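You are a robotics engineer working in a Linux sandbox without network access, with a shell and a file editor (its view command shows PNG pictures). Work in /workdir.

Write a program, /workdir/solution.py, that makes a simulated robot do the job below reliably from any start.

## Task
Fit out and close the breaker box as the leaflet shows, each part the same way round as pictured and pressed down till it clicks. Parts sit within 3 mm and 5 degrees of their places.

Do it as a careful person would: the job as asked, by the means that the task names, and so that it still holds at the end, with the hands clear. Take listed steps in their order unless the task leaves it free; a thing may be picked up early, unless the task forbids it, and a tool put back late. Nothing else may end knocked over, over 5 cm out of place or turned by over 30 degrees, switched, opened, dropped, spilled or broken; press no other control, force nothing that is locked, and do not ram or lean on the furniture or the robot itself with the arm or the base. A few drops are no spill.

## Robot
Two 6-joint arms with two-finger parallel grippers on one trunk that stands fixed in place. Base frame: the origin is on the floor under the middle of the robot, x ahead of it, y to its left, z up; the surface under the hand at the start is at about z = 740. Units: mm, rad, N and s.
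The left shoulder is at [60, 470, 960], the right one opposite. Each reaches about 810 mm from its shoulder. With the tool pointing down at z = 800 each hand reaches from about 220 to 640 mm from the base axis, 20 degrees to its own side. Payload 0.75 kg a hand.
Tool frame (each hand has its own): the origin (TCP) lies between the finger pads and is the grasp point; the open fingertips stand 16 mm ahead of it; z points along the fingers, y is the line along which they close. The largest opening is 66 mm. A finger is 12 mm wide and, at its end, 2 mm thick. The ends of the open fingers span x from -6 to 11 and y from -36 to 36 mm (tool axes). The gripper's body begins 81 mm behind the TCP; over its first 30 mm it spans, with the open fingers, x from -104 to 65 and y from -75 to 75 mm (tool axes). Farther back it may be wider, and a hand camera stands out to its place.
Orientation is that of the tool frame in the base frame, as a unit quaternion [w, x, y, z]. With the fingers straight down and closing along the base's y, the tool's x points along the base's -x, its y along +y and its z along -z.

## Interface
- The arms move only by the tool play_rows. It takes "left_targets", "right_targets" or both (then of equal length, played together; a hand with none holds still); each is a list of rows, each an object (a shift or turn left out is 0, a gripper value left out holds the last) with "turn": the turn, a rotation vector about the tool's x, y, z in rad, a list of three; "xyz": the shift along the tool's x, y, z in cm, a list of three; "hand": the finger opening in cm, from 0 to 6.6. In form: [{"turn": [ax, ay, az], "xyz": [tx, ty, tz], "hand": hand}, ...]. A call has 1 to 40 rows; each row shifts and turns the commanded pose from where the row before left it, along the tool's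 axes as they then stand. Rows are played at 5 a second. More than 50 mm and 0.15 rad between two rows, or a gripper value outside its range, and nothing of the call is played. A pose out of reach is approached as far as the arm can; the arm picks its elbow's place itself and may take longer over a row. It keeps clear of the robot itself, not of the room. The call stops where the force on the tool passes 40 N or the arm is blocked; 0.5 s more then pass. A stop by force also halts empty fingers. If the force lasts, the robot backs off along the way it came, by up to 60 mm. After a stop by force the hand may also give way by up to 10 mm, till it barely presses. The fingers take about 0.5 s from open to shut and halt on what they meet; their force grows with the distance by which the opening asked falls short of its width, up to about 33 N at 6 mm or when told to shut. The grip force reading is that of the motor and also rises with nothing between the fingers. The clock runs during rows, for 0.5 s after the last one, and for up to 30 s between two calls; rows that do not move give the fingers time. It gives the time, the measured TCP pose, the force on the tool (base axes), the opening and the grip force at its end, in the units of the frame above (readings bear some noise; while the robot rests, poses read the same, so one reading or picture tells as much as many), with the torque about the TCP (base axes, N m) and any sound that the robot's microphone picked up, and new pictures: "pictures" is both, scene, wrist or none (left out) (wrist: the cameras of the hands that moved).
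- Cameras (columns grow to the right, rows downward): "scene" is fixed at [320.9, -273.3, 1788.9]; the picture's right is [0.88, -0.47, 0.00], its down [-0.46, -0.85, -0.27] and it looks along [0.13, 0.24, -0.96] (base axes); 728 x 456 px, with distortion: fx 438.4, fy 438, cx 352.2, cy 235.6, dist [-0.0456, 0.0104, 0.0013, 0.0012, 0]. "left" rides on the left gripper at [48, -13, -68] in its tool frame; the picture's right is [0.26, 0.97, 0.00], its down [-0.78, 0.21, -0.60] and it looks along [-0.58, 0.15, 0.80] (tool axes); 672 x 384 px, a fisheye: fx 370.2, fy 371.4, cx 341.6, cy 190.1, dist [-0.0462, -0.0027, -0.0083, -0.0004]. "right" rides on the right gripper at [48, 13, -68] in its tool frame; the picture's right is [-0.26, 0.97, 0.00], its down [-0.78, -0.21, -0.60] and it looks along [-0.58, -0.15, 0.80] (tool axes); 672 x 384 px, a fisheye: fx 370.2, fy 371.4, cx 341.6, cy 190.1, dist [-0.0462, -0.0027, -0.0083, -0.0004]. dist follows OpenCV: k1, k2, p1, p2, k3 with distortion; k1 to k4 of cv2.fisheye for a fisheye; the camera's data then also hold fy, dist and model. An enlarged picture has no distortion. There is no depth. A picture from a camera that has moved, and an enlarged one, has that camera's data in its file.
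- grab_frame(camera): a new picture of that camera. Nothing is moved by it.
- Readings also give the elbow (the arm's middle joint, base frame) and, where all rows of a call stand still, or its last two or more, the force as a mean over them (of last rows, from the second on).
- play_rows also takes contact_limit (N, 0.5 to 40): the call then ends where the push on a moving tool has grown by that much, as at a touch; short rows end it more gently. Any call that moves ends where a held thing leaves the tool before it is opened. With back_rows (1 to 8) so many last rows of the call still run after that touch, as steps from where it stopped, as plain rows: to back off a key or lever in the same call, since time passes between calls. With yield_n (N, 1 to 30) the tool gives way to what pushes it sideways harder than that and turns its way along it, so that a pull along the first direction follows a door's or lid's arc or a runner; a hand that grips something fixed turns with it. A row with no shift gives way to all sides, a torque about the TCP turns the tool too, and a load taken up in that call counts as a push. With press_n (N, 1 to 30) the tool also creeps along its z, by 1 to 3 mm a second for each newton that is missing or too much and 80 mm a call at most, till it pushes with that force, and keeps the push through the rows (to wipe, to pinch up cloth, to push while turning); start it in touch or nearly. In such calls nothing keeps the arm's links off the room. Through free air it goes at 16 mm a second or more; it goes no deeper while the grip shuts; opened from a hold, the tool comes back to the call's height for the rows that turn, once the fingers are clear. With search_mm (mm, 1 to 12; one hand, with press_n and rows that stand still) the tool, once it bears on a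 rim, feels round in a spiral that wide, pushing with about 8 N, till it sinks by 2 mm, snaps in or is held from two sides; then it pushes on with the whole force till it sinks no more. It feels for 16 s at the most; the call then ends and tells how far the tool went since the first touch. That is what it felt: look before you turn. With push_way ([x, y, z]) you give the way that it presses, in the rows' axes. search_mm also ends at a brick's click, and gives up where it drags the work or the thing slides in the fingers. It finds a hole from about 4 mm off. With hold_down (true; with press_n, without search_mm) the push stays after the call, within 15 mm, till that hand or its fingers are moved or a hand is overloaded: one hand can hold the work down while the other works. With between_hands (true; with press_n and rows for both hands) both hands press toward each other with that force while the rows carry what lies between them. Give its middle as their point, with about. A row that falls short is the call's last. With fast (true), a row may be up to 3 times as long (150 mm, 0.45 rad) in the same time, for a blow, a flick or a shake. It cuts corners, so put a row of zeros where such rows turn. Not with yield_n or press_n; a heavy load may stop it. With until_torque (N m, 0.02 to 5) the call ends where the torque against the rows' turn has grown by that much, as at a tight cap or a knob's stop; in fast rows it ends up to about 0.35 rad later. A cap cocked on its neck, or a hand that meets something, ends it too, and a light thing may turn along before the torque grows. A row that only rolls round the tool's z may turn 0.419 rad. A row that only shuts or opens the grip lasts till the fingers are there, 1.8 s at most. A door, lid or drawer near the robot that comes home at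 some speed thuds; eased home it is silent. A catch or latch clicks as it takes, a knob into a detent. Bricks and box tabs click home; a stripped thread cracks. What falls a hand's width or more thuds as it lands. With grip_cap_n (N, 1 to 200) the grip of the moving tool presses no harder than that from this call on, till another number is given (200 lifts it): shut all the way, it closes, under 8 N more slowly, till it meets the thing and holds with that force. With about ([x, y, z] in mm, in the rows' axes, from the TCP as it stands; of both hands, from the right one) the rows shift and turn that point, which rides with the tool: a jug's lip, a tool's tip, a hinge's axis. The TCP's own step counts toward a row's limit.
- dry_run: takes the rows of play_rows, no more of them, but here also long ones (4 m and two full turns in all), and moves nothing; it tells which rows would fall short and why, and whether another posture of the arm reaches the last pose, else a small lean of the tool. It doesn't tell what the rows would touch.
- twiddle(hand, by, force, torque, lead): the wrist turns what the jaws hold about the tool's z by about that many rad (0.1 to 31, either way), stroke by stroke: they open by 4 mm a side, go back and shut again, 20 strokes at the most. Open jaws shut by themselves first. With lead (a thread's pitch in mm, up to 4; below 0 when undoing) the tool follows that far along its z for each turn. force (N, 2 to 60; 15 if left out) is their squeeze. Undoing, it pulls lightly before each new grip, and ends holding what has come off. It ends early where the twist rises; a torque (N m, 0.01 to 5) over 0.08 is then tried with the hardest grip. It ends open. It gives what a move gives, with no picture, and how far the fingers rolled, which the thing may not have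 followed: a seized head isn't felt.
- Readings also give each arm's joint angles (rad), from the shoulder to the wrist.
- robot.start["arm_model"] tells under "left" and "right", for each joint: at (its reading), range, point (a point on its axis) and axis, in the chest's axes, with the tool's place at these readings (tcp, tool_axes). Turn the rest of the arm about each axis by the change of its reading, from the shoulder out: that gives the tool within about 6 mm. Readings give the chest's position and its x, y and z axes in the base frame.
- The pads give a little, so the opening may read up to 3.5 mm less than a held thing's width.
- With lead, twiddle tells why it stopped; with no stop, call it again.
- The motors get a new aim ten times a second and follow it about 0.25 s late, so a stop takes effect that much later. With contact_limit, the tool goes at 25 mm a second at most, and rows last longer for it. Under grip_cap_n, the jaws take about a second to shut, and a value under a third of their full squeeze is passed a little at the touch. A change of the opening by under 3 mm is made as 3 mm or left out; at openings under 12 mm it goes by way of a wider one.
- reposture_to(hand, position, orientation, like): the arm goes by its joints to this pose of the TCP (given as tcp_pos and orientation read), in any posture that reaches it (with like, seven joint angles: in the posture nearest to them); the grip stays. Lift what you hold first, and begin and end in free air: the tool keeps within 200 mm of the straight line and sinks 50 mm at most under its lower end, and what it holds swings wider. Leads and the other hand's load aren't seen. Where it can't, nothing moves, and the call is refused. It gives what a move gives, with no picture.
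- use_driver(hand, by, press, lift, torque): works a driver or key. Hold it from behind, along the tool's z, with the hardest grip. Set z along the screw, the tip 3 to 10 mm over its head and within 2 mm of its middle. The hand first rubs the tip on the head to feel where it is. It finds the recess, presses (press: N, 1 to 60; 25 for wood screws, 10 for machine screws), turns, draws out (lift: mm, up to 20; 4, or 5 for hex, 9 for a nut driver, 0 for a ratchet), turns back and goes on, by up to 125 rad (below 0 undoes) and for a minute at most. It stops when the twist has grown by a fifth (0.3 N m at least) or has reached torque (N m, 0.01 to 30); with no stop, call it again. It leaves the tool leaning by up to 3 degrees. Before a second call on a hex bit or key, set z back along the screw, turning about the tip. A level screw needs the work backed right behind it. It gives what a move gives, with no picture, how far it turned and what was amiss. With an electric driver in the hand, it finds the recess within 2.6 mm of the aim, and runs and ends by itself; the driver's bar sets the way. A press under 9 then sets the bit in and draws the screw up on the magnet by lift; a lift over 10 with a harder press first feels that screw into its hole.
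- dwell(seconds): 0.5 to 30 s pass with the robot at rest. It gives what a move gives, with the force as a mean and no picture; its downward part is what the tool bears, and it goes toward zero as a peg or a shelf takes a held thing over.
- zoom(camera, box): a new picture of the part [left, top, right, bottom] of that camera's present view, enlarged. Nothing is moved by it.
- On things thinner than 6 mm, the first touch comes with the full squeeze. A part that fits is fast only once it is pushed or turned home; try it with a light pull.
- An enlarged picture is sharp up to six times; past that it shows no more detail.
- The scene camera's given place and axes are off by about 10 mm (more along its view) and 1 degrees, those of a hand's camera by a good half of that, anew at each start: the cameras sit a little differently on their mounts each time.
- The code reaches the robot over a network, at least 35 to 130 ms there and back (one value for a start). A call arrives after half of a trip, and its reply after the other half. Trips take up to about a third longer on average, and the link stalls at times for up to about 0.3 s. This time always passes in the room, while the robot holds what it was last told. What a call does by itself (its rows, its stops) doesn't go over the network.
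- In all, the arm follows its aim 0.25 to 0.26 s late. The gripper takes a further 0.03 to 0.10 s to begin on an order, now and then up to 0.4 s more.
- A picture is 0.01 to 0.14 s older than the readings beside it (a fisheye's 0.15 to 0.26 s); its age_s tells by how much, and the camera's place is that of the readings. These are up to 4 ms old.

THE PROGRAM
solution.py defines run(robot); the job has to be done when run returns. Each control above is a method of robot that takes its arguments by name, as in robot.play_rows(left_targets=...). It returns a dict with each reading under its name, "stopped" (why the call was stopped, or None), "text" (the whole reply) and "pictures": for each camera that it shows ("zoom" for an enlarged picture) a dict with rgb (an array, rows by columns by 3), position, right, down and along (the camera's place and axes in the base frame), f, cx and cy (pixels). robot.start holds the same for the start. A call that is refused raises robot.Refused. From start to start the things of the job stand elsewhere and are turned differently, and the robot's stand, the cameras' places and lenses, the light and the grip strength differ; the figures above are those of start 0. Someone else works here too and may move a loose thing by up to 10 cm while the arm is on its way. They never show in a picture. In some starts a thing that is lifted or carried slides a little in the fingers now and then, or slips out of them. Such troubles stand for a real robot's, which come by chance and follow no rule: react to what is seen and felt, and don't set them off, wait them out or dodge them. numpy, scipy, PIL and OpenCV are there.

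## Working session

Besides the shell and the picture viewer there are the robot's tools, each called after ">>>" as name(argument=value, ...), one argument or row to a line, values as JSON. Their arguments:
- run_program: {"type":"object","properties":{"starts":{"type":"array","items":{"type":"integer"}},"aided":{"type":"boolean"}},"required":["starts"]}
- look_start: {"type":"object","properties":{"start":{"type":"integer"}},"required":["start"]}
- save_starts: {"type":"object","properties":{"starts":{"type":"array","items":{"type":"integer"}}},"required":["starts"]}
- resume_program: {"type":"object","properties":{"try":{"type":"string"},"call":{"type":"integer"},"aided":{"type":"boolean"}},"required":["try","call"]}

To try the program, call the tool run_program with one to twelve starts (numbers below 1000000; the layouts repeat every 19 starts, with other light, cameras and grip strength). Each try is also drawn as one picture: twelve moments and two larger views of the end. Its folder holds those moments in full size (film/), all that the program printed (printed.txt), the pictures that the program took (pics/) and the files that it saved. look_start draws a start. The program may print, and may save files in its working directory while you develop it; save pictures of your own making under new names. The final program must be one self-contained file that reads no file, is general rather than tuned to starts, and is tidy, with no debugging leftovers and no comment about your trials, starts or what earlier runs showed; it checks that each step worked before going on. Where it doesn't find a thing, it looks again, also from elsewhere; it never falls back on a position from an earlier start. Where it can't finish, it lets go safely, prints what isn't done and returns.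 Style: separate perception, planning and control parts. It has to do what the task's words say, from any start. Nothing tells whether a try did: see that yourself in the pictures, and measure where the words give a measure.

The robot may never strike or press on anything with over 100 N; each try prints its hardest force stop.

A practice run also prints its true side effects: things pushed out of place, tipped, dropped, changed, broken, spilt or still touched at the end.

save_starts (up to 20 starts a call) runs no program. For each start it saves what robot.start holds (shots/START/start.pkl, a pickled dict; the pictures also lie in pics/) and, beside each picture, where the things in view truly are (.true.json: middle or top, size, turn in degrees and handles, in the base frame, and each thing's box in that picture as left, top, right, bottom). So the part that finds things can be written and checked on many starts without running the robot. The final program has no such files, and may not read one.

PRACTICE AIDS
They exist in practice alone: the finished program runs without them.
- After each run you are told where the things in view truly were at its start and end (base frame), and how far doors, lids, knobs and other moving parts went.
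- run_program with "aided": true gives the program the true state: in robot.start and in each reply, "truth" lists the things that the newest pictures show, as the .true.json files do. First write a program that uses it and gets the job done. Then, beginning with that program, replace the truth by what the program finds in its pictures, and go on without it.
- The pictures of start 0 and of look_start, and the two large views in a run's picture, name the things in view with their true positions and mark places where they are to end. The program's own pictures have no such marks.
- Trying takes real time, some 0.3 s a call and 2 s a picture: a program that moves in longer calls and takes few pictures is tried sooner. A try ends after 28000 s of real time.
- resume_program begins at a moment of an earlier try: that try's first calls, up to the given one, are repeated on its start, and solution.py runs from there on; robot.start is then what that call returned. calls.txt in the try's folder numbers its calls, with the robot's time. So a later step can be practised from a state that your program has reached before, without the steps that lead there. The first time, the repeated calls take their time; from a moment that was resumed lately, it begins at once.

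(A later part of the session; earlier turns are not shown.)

```bash
cd /workdir && cat src/h_arm.py
```

```text
# ======================================================================================
# Control: one arm
# ======================================================================================

class Setback(Exception):
    """A step did not go as planned."""


class Stopped(Setback):
    """A move was cut short."""


class Empty(Setback):
    """The fingers shut on nothing."""


class Arm:
    """Moves an arm by its joints, allowing for their friction and give."""

    GIVE = np.array([4.0, 3.0, 4.0, 20.0, 15.0, 30.0]) / 1000  # rad per N m
    FRICTION = np.array([[-2.4, -4, -7.3, -1, -3.5, -2], [2.2, 2.8, 6.5, 3.5, 2.5, 2.5]]) / 1000
    SAG = np.array([[0, -66, -29, -150, -80, 0], [0, -16, -30, -150, -70, 0]]) / 1000  # rad per m of lever
    JITTER = np.array([0.6, 2, 3.5, 1.5, 1.5, 4]) / 1000

    def __init__(self, robot, name):
        start = robot.start
        self.robot, self.name = robot, name
        self.side = 1 if name == 'left' else -1
        self.chain = Chain(start['arm_model'][name])
        w, x, y, z = start[name + '_orientation']
        tool = pose(start[name + '_tcp_pos'], Rotation.from_quat([x, y, z, w]).as_matrix())
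        self.shoulder = pose(start['chest position'] + self.chain.shoulder)
        self.model = Calibration(self.chain, self.shoulder, inv(tool) @ camera_pose(start['pictures'][name]))
        self.hand = Frame(pose())
        self.camera = Camera(self.model.mount, self.hand)
        self.fingers = [Frame(pose(), self.hand, finger_solids(side)) for side in (-1, 1)]
        self.links = [Frame(pose(), self.hand, gripper_solids())] + [
            Frame(pose(), None, [box(50, 50, (-60, 340), OTHER, traced=False)]) for _ in range(2)]
        self.learnt_lag, self.trim = np.zeros((2, 2, 6))
        self.correction = (np.zeros(6), np.zeros(6))
        self.clicks, self.pops, self.load = 0, [], None
        self.read(start)
        self.aim = self.home = self.q

    def stand_aside(self):
        """Takes the arm out of the scene camera's way, to the place where it rests from then on."""
        if self.side * self.robot.start['pictures']['scene']['position'][1] < 700:
            tool = leaning_tool([200, 700 * self.side, 1000], 50 * self.side, 0, 0)
        else:
            tool = leaning_tool([100, 220 * self.side, 1000], -80 * self.side, 0, 0)
        self.aim = self.home = self.chain.solve(inv(self.shoulder) @ tool)[0]
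        self.sync()

    def anchor(self, robot_pose):
        self.model = Calibration(self.chain, robot_pose @ self.shoulder, self.model.mount)
        self.place_frames()

    @property
    def tool(self):
        return self.hand.local

    @property
    def at_rest(self):
        return abs(self.q - self.home).max() < 0.1

    def local_error(self, q):
        """What the last picture showed beyond the calibration; it fades as the arm moves on."""
        where, step = self.correction
        return step * np.exp(-((q - where) ** 2).sum() / 0.2 ** 2)

    def place_frames(self):
        self.hand.local = nudged(self.model.forward(self.q), self.local_error(self.q))
        self.camera.local = self.model.mount
        for side, finger in zip((-1, 1), self.fingers):
            finger.local = pose(Y * side * self.opening / 2)
        _, points, axes = self.model.frames(self.q)
        for link, start, end in zip(self.links[1:], points[1:], points[2:]):
            along = unit(end - start)
            link.local = pose(start, np.c_[np.cross(axes[1], along), axes[1], along])

    def read(self, reply):
        self.q = np.array(reply[self.name + '_joint angles'])[Chain.USED]
        self.opening = reply[self.name + '_gripper_width']
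        self.force = np.array(reply.get(self.name + '_mean force', reply[self.name + '_contact_force']))
        self.place_frames()

    def heed(self, reply):
        """Takes in the reply to a move; the parts that click home are counted, less those that pop out again."""
        self.read(reply)
        sounds = str(reply.get('heard'))
        self.clicks += sounds.count('snap') - sounds.count('pop')
        self.pops += [apply(self.tool, TIP)] * sounds.count('pop')
        if reply['stopped'] or 'now the measured' in reply['text']:
            self.aim = self.q
            raise Stopped(f"the {self.name} arm was stopped: {reply['stopped']}")

    def joints_for(self, tool):
        q = self.model.solve(tool)[0]
        return self.model.solve(nudged(tool, -self.local_error(q)))[0]

    def jacobian(self, q, point):
        """Motion of a point of the tool (mm) and turn of the tool, for each joint's turn."""
        tool, points, axes = self.model.frames(q)
        return np.c_[np.cross(axes, apply(tool, point) - points), axes].T

    def lags(self, q):
        """How far the aim leads each joint that turns back (first row) or forth (second row)."""
        tool, points, axes = self.chain.frames(q)
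        levers = np.cross(points[3] + 60 * tool[:3, 2] - points, axes)[:, 2] / 1000
        return self.FRICTION + self.SAG * levers + self.learnt_lag + self.trim

    def sync(self):
        """Tells the robot the aim outright, since a sum of many rows drifts."""
        tool = self.shoulder @ self.chain.frames(self.aim)[0]
        orientation = np.roll(Rotation.from_matrix(tool[:3, :3]).as_quat(), 1)
        self.heed(self.robot.reposture_to(hand=self.name, position=tool[:3, 3].tolist(), orientation=orientation.tolist(),
                                          like=np.insert(self.aim, 2, 0).tolist()))

    def send(self, aims, opening=None, still=0):
        """Plays a list of joint aims, one to a row where they lie near enough together."""
        rows, last = [], self.chain.frames(self.aim)[0]
        for aim in aims:
            tool = self.chain.frames(aim)[0]
            shift, turn = apart(last, tool)
            count = int(max(shift / 48, turn / 0.145)) + 1
            way = [between(last, tool, i / count) for i in range(count + 1)]
            rows += [{'xyz': list(step[:3] / 10), 'turn': list(step[3:])} for step in map(difference, way, way[1:])]
            self.aim, last = aim, tool
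        rows += [{'xyz': [0, 0, 0]} for _ in range(still)]
        if opening is not None:
            rows[0]['hand'] = float(np.clip(opening, 0, 66)) / 10
        for first in range(0, len(rows), 40):
            self.heed(self.robot.play_rows(**{self.name + '_targets': rows[first:first + 40]}))

    def follow(self, path, opening=None, still=0, push=None):
        """Leads the joints through the path and tells which way each went last.

        A joint that is to stand still is aimed well within its friction.  push adds a force: (vector, point of the tool).
        """
        aims, last, heading = [], self.q, np.zeros(6)
        low, high = self.lags(self.q)
        margin = np.minimum((high - low) / 2, 0.009)
        idle = np.clip(self.aim - self.q, low + margin, high - margin)
        for q in path:
            moves = abs(q - last) > 0.0008
            heading, last = np.where(moves, np.sign(q - last), heading), np.where(moves, q, last)
            aims.append(q + np.select([heading < 0, heading > 0], list(self.lags(q)), idle))
            if push is not None:
                aims[-1] += self.GIVE * (push[0] @ self.jacobian(q, push[1])[:3]) / 1000
        self.send(aims, opening, still)
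        return np.array([heading < 0, heading > 0])

    def follow_freely(self, path, opening=None, still=0):
        """Follows a path in free air, and learns from where the joints come to rest."""
        before, way = self.q, np.array([[-1], [1]])
        went = self.follow(path, opening, still)
        excess, moved = np.clip(self.aim - self.q - self.lags(self.q), -0.006, 0.006), abs(self.q - before) > 0.002
        self.learnt_lag += 0.08 * went * moved * (excess + self.trim)
        self.trim = np.clip(np.where(moved, 0.3 * (self.trim + went * excess),
                                     self.trim + 0.7 * went * way * np.maximum(way * excess, 0)), -0.009, 0.009)

    def swing(self, waypoints, opening=None, pace=35):
        """Travels through joint waypoints in free air, easing in and out; pace is in mm a row."""
        path = []
        for a, b in zip([self.q] + list(waypoints), waypoints):
            count = int(max(abs(b - a) * [700, 700, 450, 300, 300, 280]) / pace * 1.3) + 1
            path += [a + (b - a) * (1 - np.cos(np.pi * (i + 1) / count)) / 2 for i in range(count)]
        self.trim *= 0
        self.follow(path, opening, still=1)

    def line(self, goal, pace):
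        shift, turn = apart(self.tool, goal)
        count = int(max(shift, 200 * turn) / pace) + 1
        return [self.joints_for(between(self.tool, goal, (i + 1) / count)) for i in range(count)]

    def glide(self, goal, pace=10, opening=None):
        self.trim *= 0
        self.follow(self.line(goal, pace), opening)

    def step_to(self, goal, point, within=(0.8, 0.8, 1.5)):
        """Joint angles that bring a point of the tool near its goal; a joint turns only if that is worth its jitter."""
        scale = np.r_[within, [0.018 * min(within)] * 3]
        error = np.r_[-self.miss(goal, point), rotvec(goal @ inv(self.tool))] / scale
        used = np.array(list(itertools.product((0, 1), repeat=6)))[:, None]
        slopes = used * self.jacobian(self.q, point) / scale[:, None]
        across = slopes.transpose(0, 2, 1)
        steps = np.linalg.solve(across @ slopes + np.eye(6) / 0.04 ** 2, across @ error[:, None])
        costs = (((slopes @ steps)[..., 0] - error) ** 2).sum(1) + ((slopes * self.JITTER) ** 2).sum((1, 2))
        return self.q + steps[costs.argmin(), :, 0]

    def miss(self, goal, point):
        return apply(self.tool, point) - apply(goal, point)

    def settle(self, goal, point, within=(0.8, 0.8, 1.5), tries=12):
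        """Corrects in free air till the point of the tool is where the goal has it."""
        for _ in range(tries):
            if (abs(self.miss(goal, point)) < within).all() and apart(self.tool, goal)[1] < 2 * DEG:
                break
            self.follow_freely([self.step_to(goal, point, np.minimum(within, (1, 1, 2)))])

    def lower(self, goal, point, beyond):
        """Goes down to a pose and a little beyond, in short steps, till something holds the tool up."""
        start = self.miss(goal, point)[2]
        for height in np.linspace(start, -beyond, int(max(start + beyond, 0) / 3) + 2)[1:]:
            if self.miss(goal, point)[2] > height + 1:
                self.follow([self.step_to(shifted(goal, height * Z), point)])
            trace('  lower', height, self.miss(goal, point), self.force)
            if self.miss(goal, point)[2] > height + 4.5:
                break

    def work_in(self, goal, point):
        """Lowers the load into a seat, circling under a light push where it catches.  Returns whether it went in."""
        self.lower(goal, point, 2)
        for radius, force in ((0, 6), (1.5, 6), (2.5, 7), (3.5, 8), (1.5, 10), (3, 11)):
            height = self.miss(goal, point)[2]
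            if height < (3.2 if radius else 2):
                break
            offsets = [radius * rot(Z * a)[0] for a in np.arange(9 if radius else 0) * np.pi / 4] + [0 * X]
            self.follow([self.joints_for(shifted(goal, o + (height - 1) * Z)) for o in offsets], push=(-force * Z, point))
            trace('  wiggle', radius, self.miss(goal, point), self.force, self.opening)
            if 4 < self.miss(goal, point)[2] < height - 2:
                self.lower(goal, point, 2)
        return self.miss(goal, point)[2] < 4

    def slide(self, goal, point):
        """Moves a load that rests on something sideways till it is over its goal."""
        for _ in range(3):
            self.follow([self.step_to(shifted(goal, self.miss(goal, point)[2] * Z), point, (0.8, 0.5, 1))])
            trace('  slide', self.miss(goal, point), self.force)
            if abs(self.miss(goal, point)[1]) < 0.8:
                break

    def press(self, goal, point, hardest, clicks):
        """Presses down harder and harder till the count of clicks has passed the given one."""
        for force in np.linspace(10, hardest, round((hardest - 10) / 4) + 1):
            if self.clicks > clicks:
                break
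            q = self.step_to(shifted(goal, self.miss(goal, point)[2] * Z), point)
            q[1] = max(q[1], self.q[1]) + 0.002
            try:
                self.follow([q], push=(-force * Z, point), still=1)
            except Stopped:
                break
            trace('  press', force, self.miss(goal, point), self.force, self.opening)
        self.relax()

    def haul(self, goals):
        """Drags what the fingers hold through some poses, pushing as hard as that takes."""
        push = np.zeros(3)
        for goal in goals:
            for _ in range(6):
                try:
                    self.follow(self.line(goal, 4), push=(push, TIP))
                except Stopped:
                    push = np.zeros(3)
                trace('  haul', push, self.miss(goal, TIP), self.force, self.opening)
                if np.linalg.norm(self.miss(goal, TIP)) < 2:
                    break
                push = np.clip(push - np.clip(0.6 * self.miss(goal, TIP), -4, 4), -15, 15)

    def relax(self):
        self.send([self.q + self.lags(self.q).mean(0)])

    def grip(self, opening):
        self.send([self.aim], opening, still=3)
```

```bash
cd /workdir && cat src/i_skills.py src/j_job.py
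```

```text
# ======================================================================================
# Control: handling things
# ======================================================================================

class Hands:
    """The skills of the two arms, of which one works at a time while the other rests."""

    def __init__(self, scene):
        self.scene, self.arms = scene, scene.arms

    def look(self, arm, base_doubt=1):
        arm.send([arm.aim])
        view = glance(self.scene, arm, base_doubt)
        if arm.load:
            if arm.opening < 3:
                raise Setback(f'the {arm.load.shape.name} slipped out')
            refit_held(self.scene, arm.load, view)
            if arm.load.shape is BUSBAR:
                check_way_round(self.scene, arm.load, view)
            trace('  carrying', arm.load, view)
        return view

    def travel(self, arm, goal, opening=None, lowest=30):
        up, down = Room(self.scene.relief()).route(arm, goal, arm.opening if opening is None else opening, lowest)
        if opening is not None and len(up) > 1:
            arm.swing(up[1:])
        arm.swing((up[1:] if opening is None else []) + down[:1] + down, opening)
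        with contextlib.suppress(arm.robot.Refused):
            arm.sync()
        trace('travel', arm.name, arm.miss(goal, TIP), 'reach', arm.model.solve(goal)[1])

    def rest(self, working=None):
        for arm in self.arms:
            if arm is not working and not arm.at_rest:
                self.travel(arm, arm.model.forward(arm.home), lowest=150)

    def hover(self, arm, tool, opening=None, least=0):
        """Brings the hand to a safe height over a pose, and returns that height."""
        self.rest(arm)
        height = max(least, Room(self.scene.relief()).headroom(tool, arm.opening if opening is None else opening, arm.load))
        goal = within_reach(arm, shifted(tool, height * Z), LONGEST_REACH + 4)
        shift, turn = apart(arm.tool, goal)
        if shift < 20 and turn < 12 * DEG:
            arm.glide(goal, opening=opening)
        else:
            self.travel(arm, goal, opening, 150 if arm.at_rest else 30)
        return height

    def look_round(self, arm, sights):
        """Views from the hand's camera; a sight is the fingertips' place, bearing, lean and roll, as for the left arm."""
        self.rest(arm)
        for point, bearing, lean, roll in sights:
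            tool = leaning_tool(np.multiply(point, (1, arm.side, 1)), bearing * arm.side, lean, roll * arm.side)
            arm.swing([arm.joints_for(within_reach(arm, tool, 570))])
            yield self.look(arm)

    def calibrate(self, arm):
        """Shows the board to the hand's camera from several sides."""
        sights = [((-20, 60, 190), -30, 0, 0), ((0, 20, 130), -45, 25, 60), ((0, 60, 120), -45, 20, -70),
                  ((-40, 250, 150), 0, 0, 0), ((-40, 120, 170), -20, 15, 30), ((0, 150, 150), -30, 25, -30)]
        if not any(len(arm.model.sightings) >= 4 for _ in self.look_round(arm, 2 * sights)):
            raise Setback(f"the {arm.name} hand's camera does not find the board")

    def search_for(self, shape):
        """Looks over the table with the hands' cameras for a part that the scene camera does not show."""
        sights = [((x, y, 210), 0, 0, 0) for x, y in ((80, 340), (80, 170), (60, 20), (-130, 60), (-130, 300))]
        known = len(self.scene.loose(shape))
        for arm in self.arms:
            for view in self.look_round(arm, sights):
                self.scene.discover(view)
                trace('  search', view, *self.scene.loose(shape))
                if len(self.scene.loose(shape)) > known:
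                    return

    def close_on(self, arm, tool, width):
        """Goes down to a grasp from above it and shuts the fingers."""
        arm.settle(shifted(tool, arm.miss(tool, TIP)[2] * Z), TIP, (1.5, 1.5, 5), 5)
        arm.glide(shifted(tool, 7 * Z), 5)
        arm.lower(tool, TIP, 0)
        if arm.miss(tool, TIP)[2] < 5:
            arm.settle(tool, TIP, (1.3, 1.3, 1.5), 5)
        trace('at grasp', arm.miss(tool, TIP), arm.force)
        if np.linalg.norm(arm.miss(tool, TIP)) > 4.5:
            raise Setback('the fingers were held up')
        opening, reached = arm.opening, arm.tool
        arm.grip(0)
        trace('gripped', width, arm.opening, arm.miss(tool, TIP))
        if not -3.5 < arm.opening - width < 2:
            failure = Empty if arm.opening < 1 else Setback
            arm.grip(opening)
            raise failure('the fingers did not take hold as planned')
        return reached

    def approach(self, part, transfer):
        """Goes to a lying part and looks at it from there.  Returns the hold to take it with."""
        scene, hold = self.scene, transfer.take(part.world)
        for _ in range(4):
            if np.isinf(hold.cost):
                break
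            arm, tool = hold.arm, part.world @ hold.grasp
            self.hover(arm, tool, transfer.room.opening(tool, hold.width), 30)
            view = self.look(arm)
            hands = [frame for a in self.arms for frame in a.fingers + a.links]
            if not (part.close_up and scene.relocate(part, [view, View(part.close_up, scene.camera, hands)])
                    or scene.relocate(part, [view])):
                trace('  absent', part, view)
                scene.dismiss(part)
                raise Setback(f'the {part.shape.name} is not where it was')
            part.local = part.shape.nearest(part.local, tool @ inv(hold.grasp))
            if part.shape is BUSBAR:
                check_way_round(scene, part, view)
            hold = transfer.take(part.world, hold)
            trace('  lying', part, view, hold.arm.name, hold.width, hold.cost)
            shift, turn = apart(tool, part.world @ hold.grasp)
            if hold.arm is arm and shift < 15 and turn < 25 * DEG and np.isfinite(hold.cost):
                return hold
        part.missed.append(hold.grasp)
        raise Setback(f'there is no hold on the {part.shape.name}')

    def pick(self, part, transfer):
        """Lifts a part.  Returns the hold as it has turned out."""
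        arm, grasp, width, cost = self.approach(part, transfer)
        tool = part.world @ grasp
        opening = transfer.room.opening(tool, width)
        if abs(opening - arm.opening) > 3 or apart(arm.tool, tool)[1] > 4 * DEG:
            self.hover(arm, tool, opening)
        part.missed.append(grasp)
        try:
            reached = self.close_on(arm, tool, width)
        except Empty:
            self.scene.dismiss(part)
            raise
        slack = difference(tool @ pose(TIP), reached @ pose(TIP)) * (1, 0, 1, 0, 1, 0)
        part.parent, part.local = arm.hand, pose(TIP) @ inv(nudged(grasp @ pose(TIP), slack))
        arm.load, part.close_up, part.gripped, part.missed = part, None, part.local, []
        self.lift(arm, part)
        before = part.local  # DEV
        self.look(arm)
        trace('  shift in hand', difference(inv(before) @ pose(TIP), inv(part.local) @ pose(TIP)) / np.r_[1, 1, 1, DEG, DEG, DEG])
        shift, turn = apart(grasp @ pose(TIP), inv(part.local) @ pose(TIP))
        return Hold(arm, grasp if shift < 3 and turn < 5 * DEG else inv(part.local), width, cost)

    def lift(self, arm, part):
        """Raises what the fingers have taken; a part that proves fast in the base is left there."""
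        start = arm.tool
        seats = [pose(place) for shape, place in LEAFLET if shape is part.shape
                 and np.linalg.norm(apply(self.scene.base.local, place + shape.middle) - part.middle) < 6]
        for height in (15, 30) if seats else (30,):
            arm.glide(shifted(start, height * Z), 6)
            trace('  lifted', height, arm.miss(start, TIP))
            if seats and arm.miss(start, TIP)[2] < height - (5 if part.shape.radius < 40 else 9):
                arm.glide(start, 4)
                part.parent, part.local, part.fast = self.scene.base, seats[0], True
                self.let_go(arm, part)
                raise Setback(f'the {part.shape.name} is fast in its seat')

    def let_go(self, arm, part):
        """Opens the fingers round a part and lifts them clear."""
        arm.grip(Room(self.scene.relief(part)).opening(arm.tool, arm.opening + 1))
        if part.parent is arm.hand:
            part.attach(None)
        arm.load = None
        try:
            self.withdraw(arm)
        except Stopped:  # The robot may take the parting for a slip.
            self.withdraw(arm)

    def withdraw(self, arm):
        height = Room(self.scene.relief()).headroom(arm.tool, arm.opening, arm.load)
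        arm.glide(within_reach(arm, shifted(arm.tool, height * Z), LONGEST_REACH + 4), 8)

    def give_up(self, arm):
        """Lowers any load onto what is beneath it, lets go and takes the hand clear."""
        if arm.load:
            drop = Room(self.scene.relief()).gap_below(arm.tool, arm.opening, arm.load)
            with contextlib.suppress(Stopped):
                arm.glide(shifted(arm.tool, -max(drop, 0) * Z), 4)
            arm.load.attach(None)
        arm.load = None
        arm.grip(arm.opening + 12)
        self.withdraw(arm)

    def put_away(self, arm):
        """Puts down what a hand still holds, opens it and takes it clear."""
        part = arm.load
        if part and arm.opening < 3:
            self.scene.parts.remove(part)
            part = arm.load = None
        arm.relax()
        if not part:
            arm.grip(max(arm.opening + 4, 14))
        self.withdraw(arm)
        if part:
            self.look(arm)
            hold = Hold(arm, inv(part.local), arm.opening + 1, 0)
            self.set_down(arm, Room(self.scene.relief()).nearest_place(part, hold))

    def line_up(self, arm, place, offset, within):
        """Holds the load at an offset from a place (a frame), as seen by the hand's camera."""
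        for _ in range(3):
            goal = shifted(place.world, offset) @ inv(arm.load.local)
            arm.settle(goal, arm.load.local[:3, 3], np.maximum(within, (2, 2, 3)), 4)
            self.look(arm)
            before, goal = goal, shifted(place.world, offset) @ inv(arm.load.local)
            shift, turn = apart(before, goal)
            if shift < 3 or turn > 60 * DEG:
                break
        if turn > 60 * DEG or not np.isfinite(posture_costs(arm, place.world @ inv(arm.load.local), 0.3)):
            raise Setback(f'the {arm.load.shape.name} has turned in the fingers')
        arm.settle(goal, arm.load.local[:3, 3], within, 8)
        trace('lined up', arm.miss(goal, arm.load.local[:3, 3]))

    def set_down(self, arm, place):
        part = arm.load
        height = self.hover(arm, place @ inv(part.local))
        self.line_up(arm, Frame(place), height * Z, (0.6, 0.6, 3) if part.shape is BUSBAR else (2, 2, 4))
        goal, point = place @ inv(part.local), apply(part.local, part.shape.middle)
        if part.shape is BUSBAR:
            arm.work_in(goal, point)
        else:
            arm.lower(goal, point, 1.5)
        arm.relax()
        self.let_go(arm, part)
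        part.local = shifted(place, (part.middle - apply(place, part.shape.middle)) * (1, 1, 0))

    def seems_seated(self, arm, seat):
        self.look(arm)
        middle = pose(arm.load.shape.middle)
        error = difference(seat.world @ middle, arm.load.world @ middle)
        trace('  seated?', error / np.r_[1, 1, 1, DEG, DEG, DEG])
        return (abs(error) < (1.3, 1.8, 3, 6 * DEG, 4 * DEG, 4 * DEG)).all()

    def insert(self, arm, seat):
        """Presses the load into its seat (a frame in the base) and lets go.  Returns False, still holding it, if it cannot."""
        part, shape, clicks, pops = arm.load, arm.load.shape, arm.clicks, len(arm.pops)
        lead = np.array(LEAD_INS.get(shape, MODULE_LEAD_IN))
        aside = lead * (1, 1, 0)
        height = self.hover(arm, shifted(seat.world, aside) @ inv(part.local))
        if height > lead[2] + 10 and aside.any() or height > lead[2] + 20:
            self.line_up(arm, seat, aside + height * Z, (1.5, 1.5, 5))
        biases = PLATE_BIASES if shape is PLATE else ROW_BIASES if aside.any() else BIASES
        # Nothing guides the first plate down: it is lowered a little off its neighbour and then slid up to it.
        gap = -2 * Y * (shape is PLATE and all(p.shape is not PLATE for p in self.scene.fitted()))
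        for bias in np.roll(biases, -part.tries, 0):
            part.tries += 1
            arm.glide(shifted(seat.world, lead + 3 * Z) @ inv(part.local), 8)
            self.line_up(arm, seat, lead[2] * Z + 0.25 * aside + bias + gap / 2, (0.8, 0.8, 2.5))
            goal, point = shifted(seat.world, bias) @ inv(part.local), part.local[:3, 3]
            if went_in := arm.work_in(shifted(goal, gap), point):
                if gap.any() and arm.clicks == clicks:
                    arm.slide(goal, point)
                arm.press(goal, point, FIRST_PUSHES.get(shape, 30) + 4 * min(part.refusals, 2), clicks)
            refused = arm.clicks == clicks and len(arm.pops) == pops
            part.refusals += went_in and refused
            stubborn = part.refusals > 2 and shape is not PLATE
            if not refused or went_in and (shape is COVER or stubborn and self.seems_seated(arm, seat)):
                part.parent, part.local = seat.parent, seat.local
                self.let_go(arm, part)
                return True
            arm.relax()
            arm.glide(shifted(arm.tool, (lead[2] + 3 - arm.miss(goal, point)[2]) * Z), 5)
            self.scene.find_base()
            self.look(arm, 2)
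            if went_in and shape is ENTRY or shape is PLATE:  # A plate may have rolled in the fingers unseen.
                break
        return False

    def press_home(self, part, spot):
        """Presses on a spot of a seated part with the fingertips, where they can get at it."""
        arm, tool, _, cost = plan_touch(self.scene, apply(part.world, spot))
        if np.isfinite(cost):
            height, clicks = self.hover(arm, tool, 0), arm.clicks
            self.look(arm)
            arm.settle(shifted(tool, height * Z), TIP, (1, 1, 4), 6)
            arm.lower(tool, TIP, 7)
            arm.press(tool, TIP, 33, clicks)
            self.withdraw(arm)

    def nudge(self, transfer):
        """Pushes a part a little way with the fingertips, to where it is easier to take."""
        arm, tool, stroke = plan_nudge(self.scene, transfer)
        height = self.hover(arm, tool, 0)
        self.look(arm)
        arm.settle(shifted(tool, height * Z), TIP, (2, 2, 5), 4)
        arm.glide(shifted(tool, 7 * Z), 5)
        arm.lower(tool, TIP, 0)
        arm.glide(shifted(tool, stroke), 3)
        arm.glide(shifted(tool, stroke - 8 * unit(stroke)), 4)
        self.withdraw(arm)

    def drag_base(self, station):
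        """Takes the base by its front and slides it to a station; the front is raised over the nest's rim."""
        scene, base = self.scene, self.scene.base
        handle = next((p for p in scene.parts if p.shape is COVER and p.parent is base), base)
        arm, grasp, width, cost = plan_base_hold(scene, handle, station)
        if np.isinf(cost):
            raise Setback('there is no hold on the base')
        self.hover(arm, handle.world @ grasp, width + 14, 40)
        self.look(arm)
        self.close_on(arm, handle.world @ grasp, width)
        grasp = inv(base.local) @ handle.world @ grasp
        grasp = shifted(grasp, arm.miss(base.local @ grasp, TIP) * (0, 1, 1))
        outward = base.local[0, 3] - station[0, 3]
        goal = shifted(station, -X if 1.5 < outward < 10 else 1.5 * X)
        way = [tipped(base.local, 7), tipped(goal, 7)] if outward > 10 else [tipped(goal, 5 if outward < -10 else 2)]
        try:
            arm.haul(np.array(way + [goal]) @ grasp)
        finally:
            base.local = shifted(station, arm.miss(station @ grasp, TIP) * X)
        arm.relax()
        arm.grip(width + 12)
        arm.glide(within_reach(arm, shifted(arm.tool, 60 * Z)), 8)
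        view = self.look(arm, 3)
        trace('  dragged', base, view)


# ======================================================================================
# The job
# ======================================================================================

class Job:
    """Works through the leaflet, and picks up the thread again after a setback."""

    ATTEMPTS = 10

    def __init__(self, robot):
        self.robot, self.scene = robot, Scene(robot)
        self.hands = Hands(self.scene)
        self.open_lines = dict.fromkeys(LEAFLET)  # each with the station at which it is to be done
        self.handled, self.tried = set(), set()
        self.troubles = (Setback, robot.Refused, ValueError, IndexError, cv2.error)  # the last three: a useless picture

    def prepare(self):
        scene, arms = self.scene, [Arm(self.robot, name) for name in ('left', 'right')]
        for arm in arms:
            arm.stand_aside()
        if not any(scene.find_board() > 0.2 for _ in range(3)):
            raise Setback('the board is not to be seen')
        for arm in arms:
            arm.anchor(scene.robot_pose)
        scene.arms += arms
        scene.survey()
        for arm in arms:
            self.persist(self.hands.calibrate, arm)
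        self.open_lines = plan_stations(scene)

    def carry(self, transfer, hold=None):
        """Takes a part, by way of other places if need be, till a hand holds it fit for a goal."""
        part = transfer.part
        self.handled.add(part)
        if not hold and (np.isinf(transfer.cost) or len(part.missed) > 2):
            part.missed = []
            self.hands.nudge(transfer)
            raise Setback(f'the {part.shape.name} had to be pushed free')
        for _ in range(6):
            hold = hold or self.hands.pick(part, transfer)
            place, final = transfer.put(hold)
            trace('put', final, place[:3, 3], place[2, :3])
            if final:
                return hold.arm, place
            self.hands.set_down(hold.arm, place)
            hold = None
        raise Setback(f'the {part.shape.name} cannot be turned the right way')

    def move_base(self, station):
        scene = self.scene
        for _ in range(3):
            scene.find_base()
            shift, turn = apart(scene.base.local, station)
            if shift < 2.5 and turn < 0.9 * DEG if station is STATIONS[0] else shift < 9 and turn < 4 * DEG:
                return
            for _ in scene.loose():
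                if not (transfer := plan_clearing(scene, station, self.open_lines)):
                    break
                self.hands.set_down(*self.carry(transfer))
            self.hands.drag_base(station)
        raise Setback('the base does not go where it should')

    def get_ready(self, line):
        """Checks what lies where and brings the base within reach.  Returns the transfer for the line."""
        scene, shape = self.scene, line[0]
        if scene.strays(scene.overview()) or not scene.loose(shape):
            self.take_stock()
        if not scene.loose(shape) or scene.missing(shape) and shape in self.tried:
            self.hands.search_for(shape)
        if not scene.loose(shape):
            raise Setback(f'no {shape.name} is to be seen')
        self.move_base(self.open_lines[line])
        transfer = plan_fitting(scene, line, scene.base.local)
        if np.isinf(transfer.cost) and (station := plan_other_station(scene, line)) is not None:
            self.open_lines[line] = station
            self.move_base(station)
            transfer = plan_fitting(scene, line, scene.base.local)
        return transfer

    def fit(self, transfer, place):
        part, shape, hold = transfer.part, transfer.shape, None
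        self.tried.add(shape)
        if abs(part.local[2, 2]) < 0.7 and not part.refusals:
            part.local = min(part.local @ shape.twins, key=lambda placed: transfer.take(placed).cost)
        for _ in range(2):
            arm, goal = self.carry(transfer, hold)
            refusals = part.refusals
            if self.hands.insert(arm, Frame(shape.nearest(pose(place), goal), self.scene.base)):
                return
            if shape is not ENTRY or part.refusals == refusals:
                break
            # A cable entry looks the same upside down, and only the missing click gives that away.
            part.local = part.gripped = part.local @ shape.twins[1]
            hold = Hold(arm, inv(part.local), arm.opening + 1, 0)
        part.missed.append(inv(part.local))
        raise Setback(f'the {shape.name} does not go home')

    def secure(self, part):
        """Presses on a part, and on any that has popped out, till all have clicked."""
        arms, fitted = self.scene.arms, self.scene.fitted()
        pops = [at for arm in arms for at in arm.pops]
        suspects = [part] + sorted(fitted if pops else [], key=lambda p: np.linalg.norm(pops - p.middle, axis=1).min())[:4]
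        touches = [(p, spot) for p in suspects + [part] * bool(pops) for spot in PRESS_SPOTS.get(p.shape, MODULE_SPOTS)]
        while sum(arm.clicks for arm in arms) < len(fitted):
            if touches:
                self.hands.press_home(*touches.pop(0))
            elif part.fast:
                arms[0].clicks += 1
            else:
                part.attach(None)
                part.local = min(part.local @ part.shape.twins, key=lambda placed: placed[2, 2])
                self.handled.add(part)
                raise Setback(f'the {part.shape.name} does not click')
        for arm in arms:
            arm.pops = []

    def do_line(self, line):
        place = line[1]
        while not self.scene.part_in(place):
            self.fit(self.get_ready(line), place)
        self.secure(self.scene.part_in(place))

    def free_hands(self):
        for arm in self.scene.arms:
            for _ in range(2):
                with contextlib.suppress(*self.troubles):
                    if not arm.at_rest:
                        self.hands.put_away(arm)
                    break
            else:
                trace('SETBACK giving up the load')
                self.hands.give_up(arm)

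    def take_stock(self):
        self.free_hands()
        self.hands.rest()
        self.scene.find_base()
        self.scene.survey(self.handled)
        self.handled = set()

    def persist(self, step, *arguments):
        for attempt in range(self.ATTEMPTS):
            try:
                if attempt:
                    self.take_stock()
                return step(*arguments)
            except self.troubles as setback:
                print('Setback:', setback)
                trace('SETBACK', setback, '' if isinstance(setback, Setback) else 'CRASH ' + traceback.format_exc())
        raise Setback('too many setbacks')

    def work(self):
        for line in list(self.open_lines):
            trace('=====', self, line[0].name)
            self.persist(self.do_line, line)
            del self.open_lines[line]

    def finish(self):
        """Puts the base back into its nest, sees that the cover has stayed on, and takes the hands clear."""
        self.move_base(STATIONS[0])
        if not self.open_lines and (cover := self.scene.part_in(dict(LEAFLET)[COVER])):
            self.secure(cover)
        self.hands.rest()

    def tidy_up(self):
        """Ends the job, done or not.  Returns whether the base is in its nest and the hands are clear."""
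        trace('=====', self, 'nest')
        try:
            if self.open_lines:
                self.persist(self.free_hands)
            self.persist(self.finish)
            return True
        except Setback:
            with contextlib.suppress(*self.troubles):
                self.free_hands()
                self.hands.rest()
            return False


def run(robot):
    cv2.setNumThreads(1)
    job = Job(robot)
    try:
        job.prepare()
        job.work()
    except job.troubles as setback:
        print(f'Giving up: {setback}.')
    tidy = not job.scene.arms or job.tidy_up()
    undone = [f'fitting the {shape.name}' for shape, place in LEAFLET
              if (shape, place) in job.open_lines or not job.scene.part_in(place)] + ['tidying up'] * (not tidy)
    print('Not done: ' + ', '.join(undone) if undone else 'The breaker box is fitted out and closed.')
```

```bash
cd /workdir && cat src/b_models.py && cat mkfinal.py mkdev.sh mk.sh
```

```text
# ======================================================================================
# Models
# ======================================================================================

MAT, WOOD, PINE, WHITE, DARK, BLUE, GREEN, ORANGE, AMBER, RED, YELLOW, BRASS, GREY, SHADE, OTHER = range(15)


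class Solid:
    """A convex piece of one material."""

    def __init__(self, vertices, material, traced=True):
        self.vertices = np.array(vertices, float)
        self.material = material
        hull = ConvexHull(self.vertices)
        self.planes, face = np.unique(hull.equations.round(5), axis=0, return_inverse=True)
        face = face.ravel()
        edges = [sorted(set(hull.simplices[i]) & set(hull.simplices[j])) + [face[i], face[j]]
                 for i, others in enumerate(hull.neighbors) for j in others
                 if traced and face[i] < face[j]]
        self.edges = np.array([e for e in edges if np.linalg.norm(
            self.vertices[e[0]] - self.vertices[e[1]]) > 3], int).reshape(-1, 4)


def extents(x, y, z):
    """Lowest and highest corner of a block; a range is (from, to) or a half width."""
    return np.sort(np.array([(-r, r) if np.isscalar(r) else r for r in (x, y, z)], float), axis=1).T


def box(x, y, z, material, corner=0.0, traced=True):
    """A block, whose upright edges may be rounded."""
    low, high = extents(x, y, z)
    cuts = [corner * np.array([1 - np.cos(a), 1 - np.sin(a), 0]) for a in np.linspace(0, np.pi / 2, 4 if corner else 1)]
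    return Solid([(low + high) / 2 + np.array(s) * ((high - low) / 2 - cut)
                  for s in itertools.product((-1, 1), repeat=3) for cut in cuts], material, traced)


def frame_of(x, y, inner, outer, z, material):
    """Four walls round (x, y), given the half sizes of the hole and of the outside."""
    return [wall for s in (-1, 1) for wall in (
        box((x + s * inner[0], x + s * outer[0]), (y - outer[1], y + outer[1]), z, material),
        box((x - inner[0], x + inner[0]), (y + s * inner[1], y + s * outer[1]), z, material))]


STANDS = [(-65, 180 + 50 * i, 10) for i in range(5)] + [(75, 215, 19), (75, 345, 19)]  # x, y, half gap
BUSBAR_RAILS = np.array([-111, 0, 0])


def board_solids():
    solids = [box(159, 409, (-1, 0), MAT, corner=6), box(160, 410, (-8, -1), PINE, corner=6),
              box((-198, 195), (-560, 440), (-30, -8), WOOD, traced=False)]
    solids += frame_of(55, 0, (79, 121), (91, 133), (0, 4), PINE)
    for s in (-1, 1):
        solids += [box((x - 30, x + 30), (y + s * gap, y + s * (gap + 4)), (0, 8), PINE)
                   for x, y, gap in STANDS]
        solids.append(box(BUSBAR_RAILS[0] + s * np.array([1.5, 5.5]), 50, (0, 8), PINE))
    return solids


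def base_solids():
    solids = [box(78, 120, (0, 3), WHITE, corner=5), box((75, 78), 116, (3, 24), WHITE),
              box((-78, -75), 116, (3, 6), WHITE), box((-78, -75), 46.5, (6, 24), WHITE),
              box(20.8, (99.5, 107.1), (3, 37.8), YELLOW),
              box(13.5, (-108, 99.3), (3, 4), WHITE)]
    for s in (-1, 1):
        solids += [box(74, (s * 117, s * 120), (3, 24), WHITE),
                   box((-78, -75), (s * 73.5, s * 116), (6, 24), WHITE),
                   box((s * 12.5, s * 17.5), (-108, 99.3), (10, 11), WHITE),
                   box((s * 12.5, s * 13.5), (-108, 99.3), (4, 10), WHITE)]
        solids += [Solid([(t * 70 + a * w, s * 112 + b * w, z) for a in (-1, 1) for b in (-1, 1)
                          for w, z in ((4.5, 3), (4.5, 28), (1.5, 34))], WHITE) for t in (-1, 1)]
        solids += frame_of(58, s * 48, (6.5, 26.5), (9.5, 29.5), (3, 11), BLUE if s > 0 else GREEN)
    return solids


def module_solids(width, colour):
    w = width / 2 - 0.1
    return [box(41, w, (6, 38), WHITE), box(22.5, w, (38, 64), WHITE),
            box((-41, -18), w, (0, 6), WHITE), box((18, 41), w, (0, 6), WHITE),
            box((-17.2, 0.7), w - 2.1, (64, 64.1), DARK), box((-15.4, -7.5), w - 2.8, (64, 70.5), colour)]


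def bar_solids(colour):
    return [box(5.85, 25.85, (0, 21.8), colour), box(4, 24, (21.8, 30), BRASS)]


def entry_solids():
    boss = [(x, 6.6 * np.cos(a), 9 + 6.6 * np.sin(a)) for x in (-6.9, 6.9) for a in np.arange(12) * 30 * DEG]
    return ([box((s * 2.2, s * 6.8), 16.8, (0.2, 17.8), DARK) for s in (-1, 1)]
            + [box(2.2, 13, (0.2, 17.8), DARK), Solid(boss, GREY)])


def busbar_solids():
    return ([box((-3.9, 6.4), 52.9, (8, 14.9), ORANGE), box((-6.35, 2.35), 8.85, (14.9, 28.8), ORANGE)]
            + [box((0, 2), (y - 3, y + 3), (0, 8), ORANGE) for y in range(-45, 46, 18)])


def cover_solids():
    solids = frame_of(0, 0, (23, 99.1), (72, 114), (42, 45), WHITE)
    for s in (-1, 1):
        solids += [box((s * 72, s * 78), 115, (42, 45), WHITE), box(73, (s * 114, s * 120), (42, 45), WHITE),
                   box((s * 75, s * 78), 115, (0, 42), WHITE), box(73, (s * 117, s * 120), (0, 42), WHITE),
                   box((s * 59.7, s * 67.3), 34.7, (45, 60), WHITE)]
        solids += [box((t * 68, t * 78), (s * 110, s * 120), (0, 45), WHITE, corner=4.9) for t in (-1, 1)]
    return solids + [box((-39.5, -26.5), 99.6, (45, 45.1), YELLOW)]


def plate_solids():
    return [box(24.8, 8.8, (3, 11.8), WHITE), box(22.4, 8.4, (0, 3), WHITE)]


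def finger_solids(side):
    """A finger, lofted through sections (z, x from and to, y from and to); it shuts at y = 0."""
    sections = ((16.5, -2.3, 7.7, 0.3, 2), (-15, -13.4, 13.9, 3.3, 16.3),
                (-48, -25, 21, 6.5, 31), (-81, -25, 21, 6.5, 31))
    rings = [[(x, side * y, s[0]) for x in s[1:3] for y in s[3:]] for s in sections]
    return [Solid(np.vstack(rings[:2]), DARK), Solid(np.vstack(rings[1:]), DARK, traced=False)]


def prism(outline, y, material=OTHER):
    """An outline in x and z, drawn out between two values of y."""
    return Solid([(x, end, z) for x, z in outline for end in y], material, traced=False)


def gripper_solids():
    """Rail, the two cameras, housing and wrist."""
    return [box(22, 75, (-104, -77), OTHER, traced=False),
            prism([(-100, -98), (-111, -120), (-70, -139), (-20, -133), (-20, -112), (-63, -114)], (-22, 22)),
            prism([(20, -84), (54, -67), (65, -80), (52, -93), (20, -93)], (-25, 25)),
            box((-39, 22), 25, (-133, -88), OTHER, traced=False), box(36, 36, (-235, -133), OTHER, traced=False)]


def scatter_points(solid, density):
    """Points spread evenly over a solid, their normals, and the area that each stands for."""
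    hull = ConvexHull(solid.vertices)
    a, b, c = solid.vertices[hull.simplices].transpose(1, 0, 2)
    areas = np.linalg.norm(np.cross(b - a, c - a), axis=1) / 2
    count = int(areas.sum() * density) + 1
    at = (np.arange(count) + 0.5) * areas.sum() / count
    face = np.searchsorted(np.cumsum(areas), at)
    u = np.sqrt((np.cumsum(areas)[face] - at) / areas[face])[:, None]
    v = (np.arange(count) * 0.618034 + 0.5)[:, None] % 1
    return (a[face] + u * ((1 - v) * (b - a)[face] + v * (c - a)[face]), hull.equations[face, :3],
            np.full(count, areas.sum() / count))


def pierced(solid, origins, directions):
    """For each origin and direction: whether that ray meets the solid."""
    slope = directions @ solid.planes[:, :3].T + 1e-9
    t = -(origins @ solid.planes[:, :3].T + solid.planes[:, 3])[:, None] / slope
    return np.where(slope < 0, t, 0).max(-1) < np.where(slope < 0, 1e9, t).min(-1)


def sphere(count):
    z, angle = np.linspace(-1, 1, 2 * count + 1)[1::2], np.arange(count) * 2.399963
    return np.c_[np.sqrt(1 - z * z) * np.cos(angle), np.sqrt(1 - z * z) * np.sin(angle), z]


SIGHT_LINES = sphere(150)
RESTS = np.array([rot(v * 90 * DEG) for v in (0 * X, X, -X, Y, -Y, 2 * X)]).round()
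UPRIGHT, ON_SIDE, ON_FACE, UPSIDE_DOWN = [0], [1, 2], [3, 4], [5]
SLANTS = np.array([rot(X * a * DEG) @ rot(v * 90 * DEG) for a in range(45, 360, 90) for v in (0 * X, Y, Z)])
YAWS = np.array([rot(Z * a * DEG) for a in range(0, 360, 30)])


def distinct_turns(rests, twins):
    kept = []
    for turn in (YAWS @ rests[:, None]).reshape(-1, 3, 3):
        if not any(abs(k @ twins[:, :3, :3] - turn).max((1, 2)).min() < 0.01 for k in kept):
            kept.append(turn)
    return np.array(kept)


class Shape:
    """A kind of part.

    mark is the material by which it is told.  A grip is the axis along which the fingers shut and
    the block that they pinch.  parks are the rests in which it may be put down, twins the half
    turns that leave its look as it is, and swaps those of them in which it also fits.
    """

    def __init__(self, name, solids, mark, grips, parks, twins=(), rests=range(6)):
        self.name, self.solids, self.grips = name, solids, grips
        self.material, self.mark = solids[0].material, mark
        vertices = np.vstack([s.vertices for s in solids])
        self.corners = vertices[ConvexHull(vertices).vertices]
        self.low, self.high = vertices.min(0), vertices.max(0)
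        self.middle, self.radius = (self.low + self.high) / 2, np.linalg.norm(self.high - self.low) / 2
        self.twins = np.array([pose(self.middle, rot(axis * np.pi)) @ pose(-self.middle) for axis in (0 * Z, *twins)])
        self.swaps = self.twins[self.twins[:, 2, 2] > 0]
        self.turns, self.parks = distinct_turns(RESTS[list(rests)], self.twins), distinct_turns(RESTS[parks], self.swaps)
        self.slants = distinct_turns(SLANTS, self.twins) if len(rests) > 1 else self.turns
        self.ups = RESTS[UPRIGHT + parks, 2] @ self.twins[:, :3, :3]
        self.sample_faces()
        self.sample_edges()
        self.skin = np.vstack([self.corners, self.edge_points])

    def oddness(self, poses):
        """How far each pose is from the rests in which such a part mostly lies."""
        overturned = -(poses[:, 2, :3] @ self.twins[:, :3, 2].T).max(1)
        return 1 - (poses[:, 2, :3] @ self.ups.reshape(-1, 3).T).max(1).clip(0, 1) + 0.5 * overturned.clip(0, 1)

    def upright(self, placed):
        """The pose with its z turned up, and its middle and the bearing of its x left as they are."""
        return pose(apply(placed, self.middle), rot(Z * np.arctan2(placed[1, 0], placed[0, 0]))) @ pose(-self.middle)

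    def hidden(self, points, directions):
        return np.any([pierced(s, points, directions) for s in self.solids], axis=0).T

    def sample_faces(self):
        """Points on the surface, and for each line of sight the share that each has in what shows."""
        areas = np.array([ConvexHull(s.vertices).area for s in self.solids])
        materials = np.array([s.material for s in self.solids])
        self.areas = np.bincount(materials, areas)
        stress = np.where(materials == self.material, 1, max(1, 0.16 * areas.sum() / self.areas[self.mark]))
        density = (200 + 4 * self.radius) / (areas @ stress)
        patches = [scatter_points(s, k * density) for s, k in zip(self.solids, stress)]
        source = np.repeat(np.arange(len(areas)), [len(p[0]) for p in patches])
        points, normals, weights = map(np.concatenate, zip(*patches))
        seen = ~self.hidden(points + 0.05 * normals, SIGHT_LINES) | (abs(SIGHT_LINES @ normals.T) < 0.05)
        outside = seen.mean(0) > 0.1
        self.points, self.normals, self.materials = points[outside], normals[outside], materials[source[outside]]
        self.exposure = np.float32(seen * weights * stress[source])[:, outside]
        self.exposure /= (self.exposure * np.maximum(SIGHT_LINES @ self.normals.T, 0)).sum(1).mean()

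    def sample_edges(self):
        """Points on the edges, and for each line of sight the share that each has in the outline."""
        rows, spacing = [], 2 + self.radius / 8
        for solid in (s for s in self.solids if s.material != GREY):
            low, high = solid.vertices.min(0), solid.vertices.max(0)
            for axis, a, b in itertools.product(range(3), (-1, 1), (-1, 1)):
                out, along, count = np.roll([0, a, b], axis), np.eye(3)[axis], round((high - low)[axis] / spacing)
                rows += [((low + high + (out + t * along) * (high - low)) / 2, along, out)
                         for t in np.linspace(-1, 1, 2 * count + 1)[1::2]]
        points, along, out = np.array(rows).transpose(1, 0, 2)
        front, back = (~self.hidden(points + 0.05 * out, way * SIGHT_LINES) for way in (1, -1))
        sharp = (front & back).mean(0) > 0.08
        self.edge_points, self.edge_axes = points[sharp], along[sharp].argmax(1)
        self.edge_exposure = np.float32(front * (0.3 + 0.7 * back))[:, sharp]
        self.edge_exposure /= self.edge_exposure.sum(1, keepdims=True)

    def nearest(self, placed, like):
        """Of the poses in which the part looks as placed, the one most like the given."""
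        return min(placed @ self.twins, key=lambda p: apart(p, like)[1])


def grip(axis, x, y, z):
    return axis, extents(x, y, z)


def module(name, width, colour):
    w = width / 2 - 0.1
    grips = [grip(axis, 22.5, w, (38, 64)) for axis in (0, 1)] + [grip(1, 30, w, (6, 38))]
    return Shape(name, module_solids(width, colour), colour,
                 grips + [grip(2, x, w, (0, 38)) for x in ((-41, -25), (25, 41))], UPRIGHT + ON_SIDE)


def bar(name, colour):
    grips = [grip(0, 6, 14, (4, 22)), grip(0, 6, 14, (12, 22)), grip(1, 6, 26, (4, 22)), grip(2, 4, 14, (0, 30))]
    return Shape(name, bar_solids(colour), colour, grips, UPRIGHT + ON_FACE, [Z])


BASE = Shape('base', base_solids(), YELLOW, [grip(0, (-78, -75), 40, (8, 24))], UPRIGHT, rests=UPRIGHT)
COVER = Shape('cover', cover_solids(), YELLOW,
              [grip(0, x, 20, (45, 60)) for x in ((-67.5, -59.5), (59.5, 67.5))], UPRIGHT, rests=UPRIGHT)
MAIN_SWITCH, SAFETY_SWITCH = module('main switch', 36, RED), module('safety switch', 36, BLUE)
ORANGE_BREAKER, GREEN_BREAKER, BLACK_BREAKER = (
    module(name + ' breaker', 18, colour) for name, colour in (('orange', AMBER), ('green', GREEN), ('black', DARK)))
NEUTRAL_BAR, EARTH_BAR = bar('neutral bar', BLUE), bar('earth bar', GREEN)
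BUSBAR = Shape('busbar', busbar_solids(), ORANGE,
               [grip(axis, (-6.5, 2.5), 9, (15, 29)) for axis in (0, 1)] + [grip(0, (-4.5, 6.5), 14, (8, 15))], ON_FACE)
BUSBAR_WAYS = pose(1.25 * X, YAWS[::6]) @ pose(-1.25 * X)
PLATE = Shape('blanking plate', plate_solids(), WHITE,
              [grip(0, 25, 8.8, (4, 12)), grip(1, 14, 8.8, (4, 12)), grip(2, 14, 8, (0, 12))],
              UPRIGHT + ON_SIDE + UPSIDE_DOWN, [Z])
ENTRY = Shape('cable entry', entry_solids(), DARK,
              [grip(0, 7, 10, (0, 18)), grip(1, 7, 17, (0, 18)), grip(2, 7, 10, (0, 18))], UPRIGHT + ON_FACE + UPSIDE_DOWN, [X, Y, Z])

# The leaflet: each part, in the order of fitting, with its place in the base.
LEAFLET = ([(ENTRY, (-76.5, y, 6)) for y in (60, -60)]
           + [(NEUTRAL_BAR, (58, 48, 3)), (EARTH_BAR, (58, -48, 3)), (MAIN_SWITCH, (0, 81, 5)), (SAFETY_SWITCH, (0, 45, 5))]
           + [(shape, (0, 18 - 18 * i, 5))
              for i, shape in enumerate([ORANGE_BREAKER] + 2 * [BLACK_BREAKER] + 2 * [GREEN_BREAKER])]
           + [(BUSBAR, (-35, -9, 35)), (COVER, (0, 0, 24)), (PLATE, (0, -72, 66)), (PLATE, (0, -90, 66))])
LARGEST_FIRST = [BASE, COVER, MAIN_SWITCH, SAFETY_SWITCH, ORANGE_BREAKER, GREEN_BREAKER, BLACK_BREAKER,
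                 BUSBAR, NEUTRAL_BAR, EARTH_BAR, ENTRY, PLATE]
NEST = pose([55, 0, 0])

# Where a part is lined up before it enters its seat, and where a fingertip may press on it.
LEAD_INS = {ENTRY: (0, 0, 22), NEUTRAL_BAR: (0, 0, 12), EARTH_BAR: (0, 0, 12), BUSBAR: (0, 0, 12),
            COVER: (0, 0, 15), PLATE: (0, -4, 6)}
PRESS_SPOTS = {ENTRY: [(0, 0, 18)], NEUTRAL_BAR: [(0, 0, 30)], EARTH_BAR: [(0, 0, 30)], BUSBAR: [(-2, 0, 29)],
               COVER: [(-36, 0, 45), (36, 0, 45), (-36, 70, 45), (-36, -70, 45)], PLATE: [(0, 0, 12), (8, 0, 12)]}
MODULE_LEAD_IN, MODULE_SPOTS = (0, -5, 10), [(10, 0, 64)]
FIRST_PUSHES = {COVER: 10, PLATE: 26}

# Where a part is aimed, try by try.  One in the row clicks only right against its neighbour.
BIASES = np.array([(0, 0, 0), (-0.5, 0, 0), (0.5, 0, 0), (-1, 0, 0)])
ROW_BIASES = np.array([(0, 0.5, 0), (0, 2, 0), (-0.5, 0, 0), (0.5, 3.5, 0)])
PLATE_BIASES = np.array([(0, 0.4, 0), (-0.5, 0.8, 0), (0.5, 0, 0), (-1, 0.4, 0)])
import ast,glob,re,sys
src=''.join(open(f).read() for f in sorted(glob.glob('/workdir/src/[a-y]_*.py')))
lines=src.split('\n'); drop=set()
def is_trace(n): return isinstance(n,ast.Call) and getattr(n.func,'id','')=='trace' or isinstance(n,ast.IfExp) and is_trace(n.body)
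for n in ast.walk(ast.parse(src)):
    if isinstance(n,ast.Expr) and is_trace(n.value): drop|=set(range(n.lineno-1,n.end_lineno))
s='\n'.join(l for i,l in enumerate(lines) if i not in drop and '# DEV' not in l)
s=s.replace("        view = self.look(arm, 3)\n","        self.look(arm, 3)\n")
s=re.sub(r'\n+(# ={20,}\n# [^=\n]+\n# ={20,}\n)\n*',r'\n\n\n\1\n',s)
tree=ast.parse(s)
assert not re.search(r'(?<!np.)\btrace\(|traceback|DEV',s)
# unused names
for f in ast.walk(tree):
    if isinstance(f,ast.FunctionDef):
        st={n.id for n in ast.walk(f) if isinstance(n,ast.Name) and isinstance(n.ctx,ast.Store)}|{a.arg for a in f.args.args}
        ld={n.id for n in ast.walk(f) if isinstance(n,ast.Name) and isinstance(n.ctx,ast.Load)}
        if st-ld-{'_','self'}: print('unused in',f.name,st-ld-{'_','self'})
names=set(re.findall(r'(?:def|class) (\w+)',s))|set(re.findall(r'self\.(\w+)',s))|set(re.findall(r'\b[A-Z][A-Z_]+\b',s))
print('used once:',[n for n in names if len(re.findall(r'\b'+n+r'\b',s))==1],'long lines:',sum(len(l)>130 for l in s.split('\n')),'lines',s.count('\n'))
open(sys.argv[1] if len(sys.argv)>1 else '/workdir/solution.py','w').write(s)
#!/bin/sh
./mk.sh; (echo "import os; os.environ['OPENBLAS_NUM_THREADS']='1'"; cat lib.py dev.py; echo "cv2.setNumThreads(1)"; [ -n "$1" ] && echo "RESUME='$1'") > solution.py; python3 -m pyflakes solution.py 2>/dev/null | head; python3 -c "import ast;ast.parse(open('solution.py').read())"
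#!/bin/sh
cat src/[a-y]_*.py > lib.py
```

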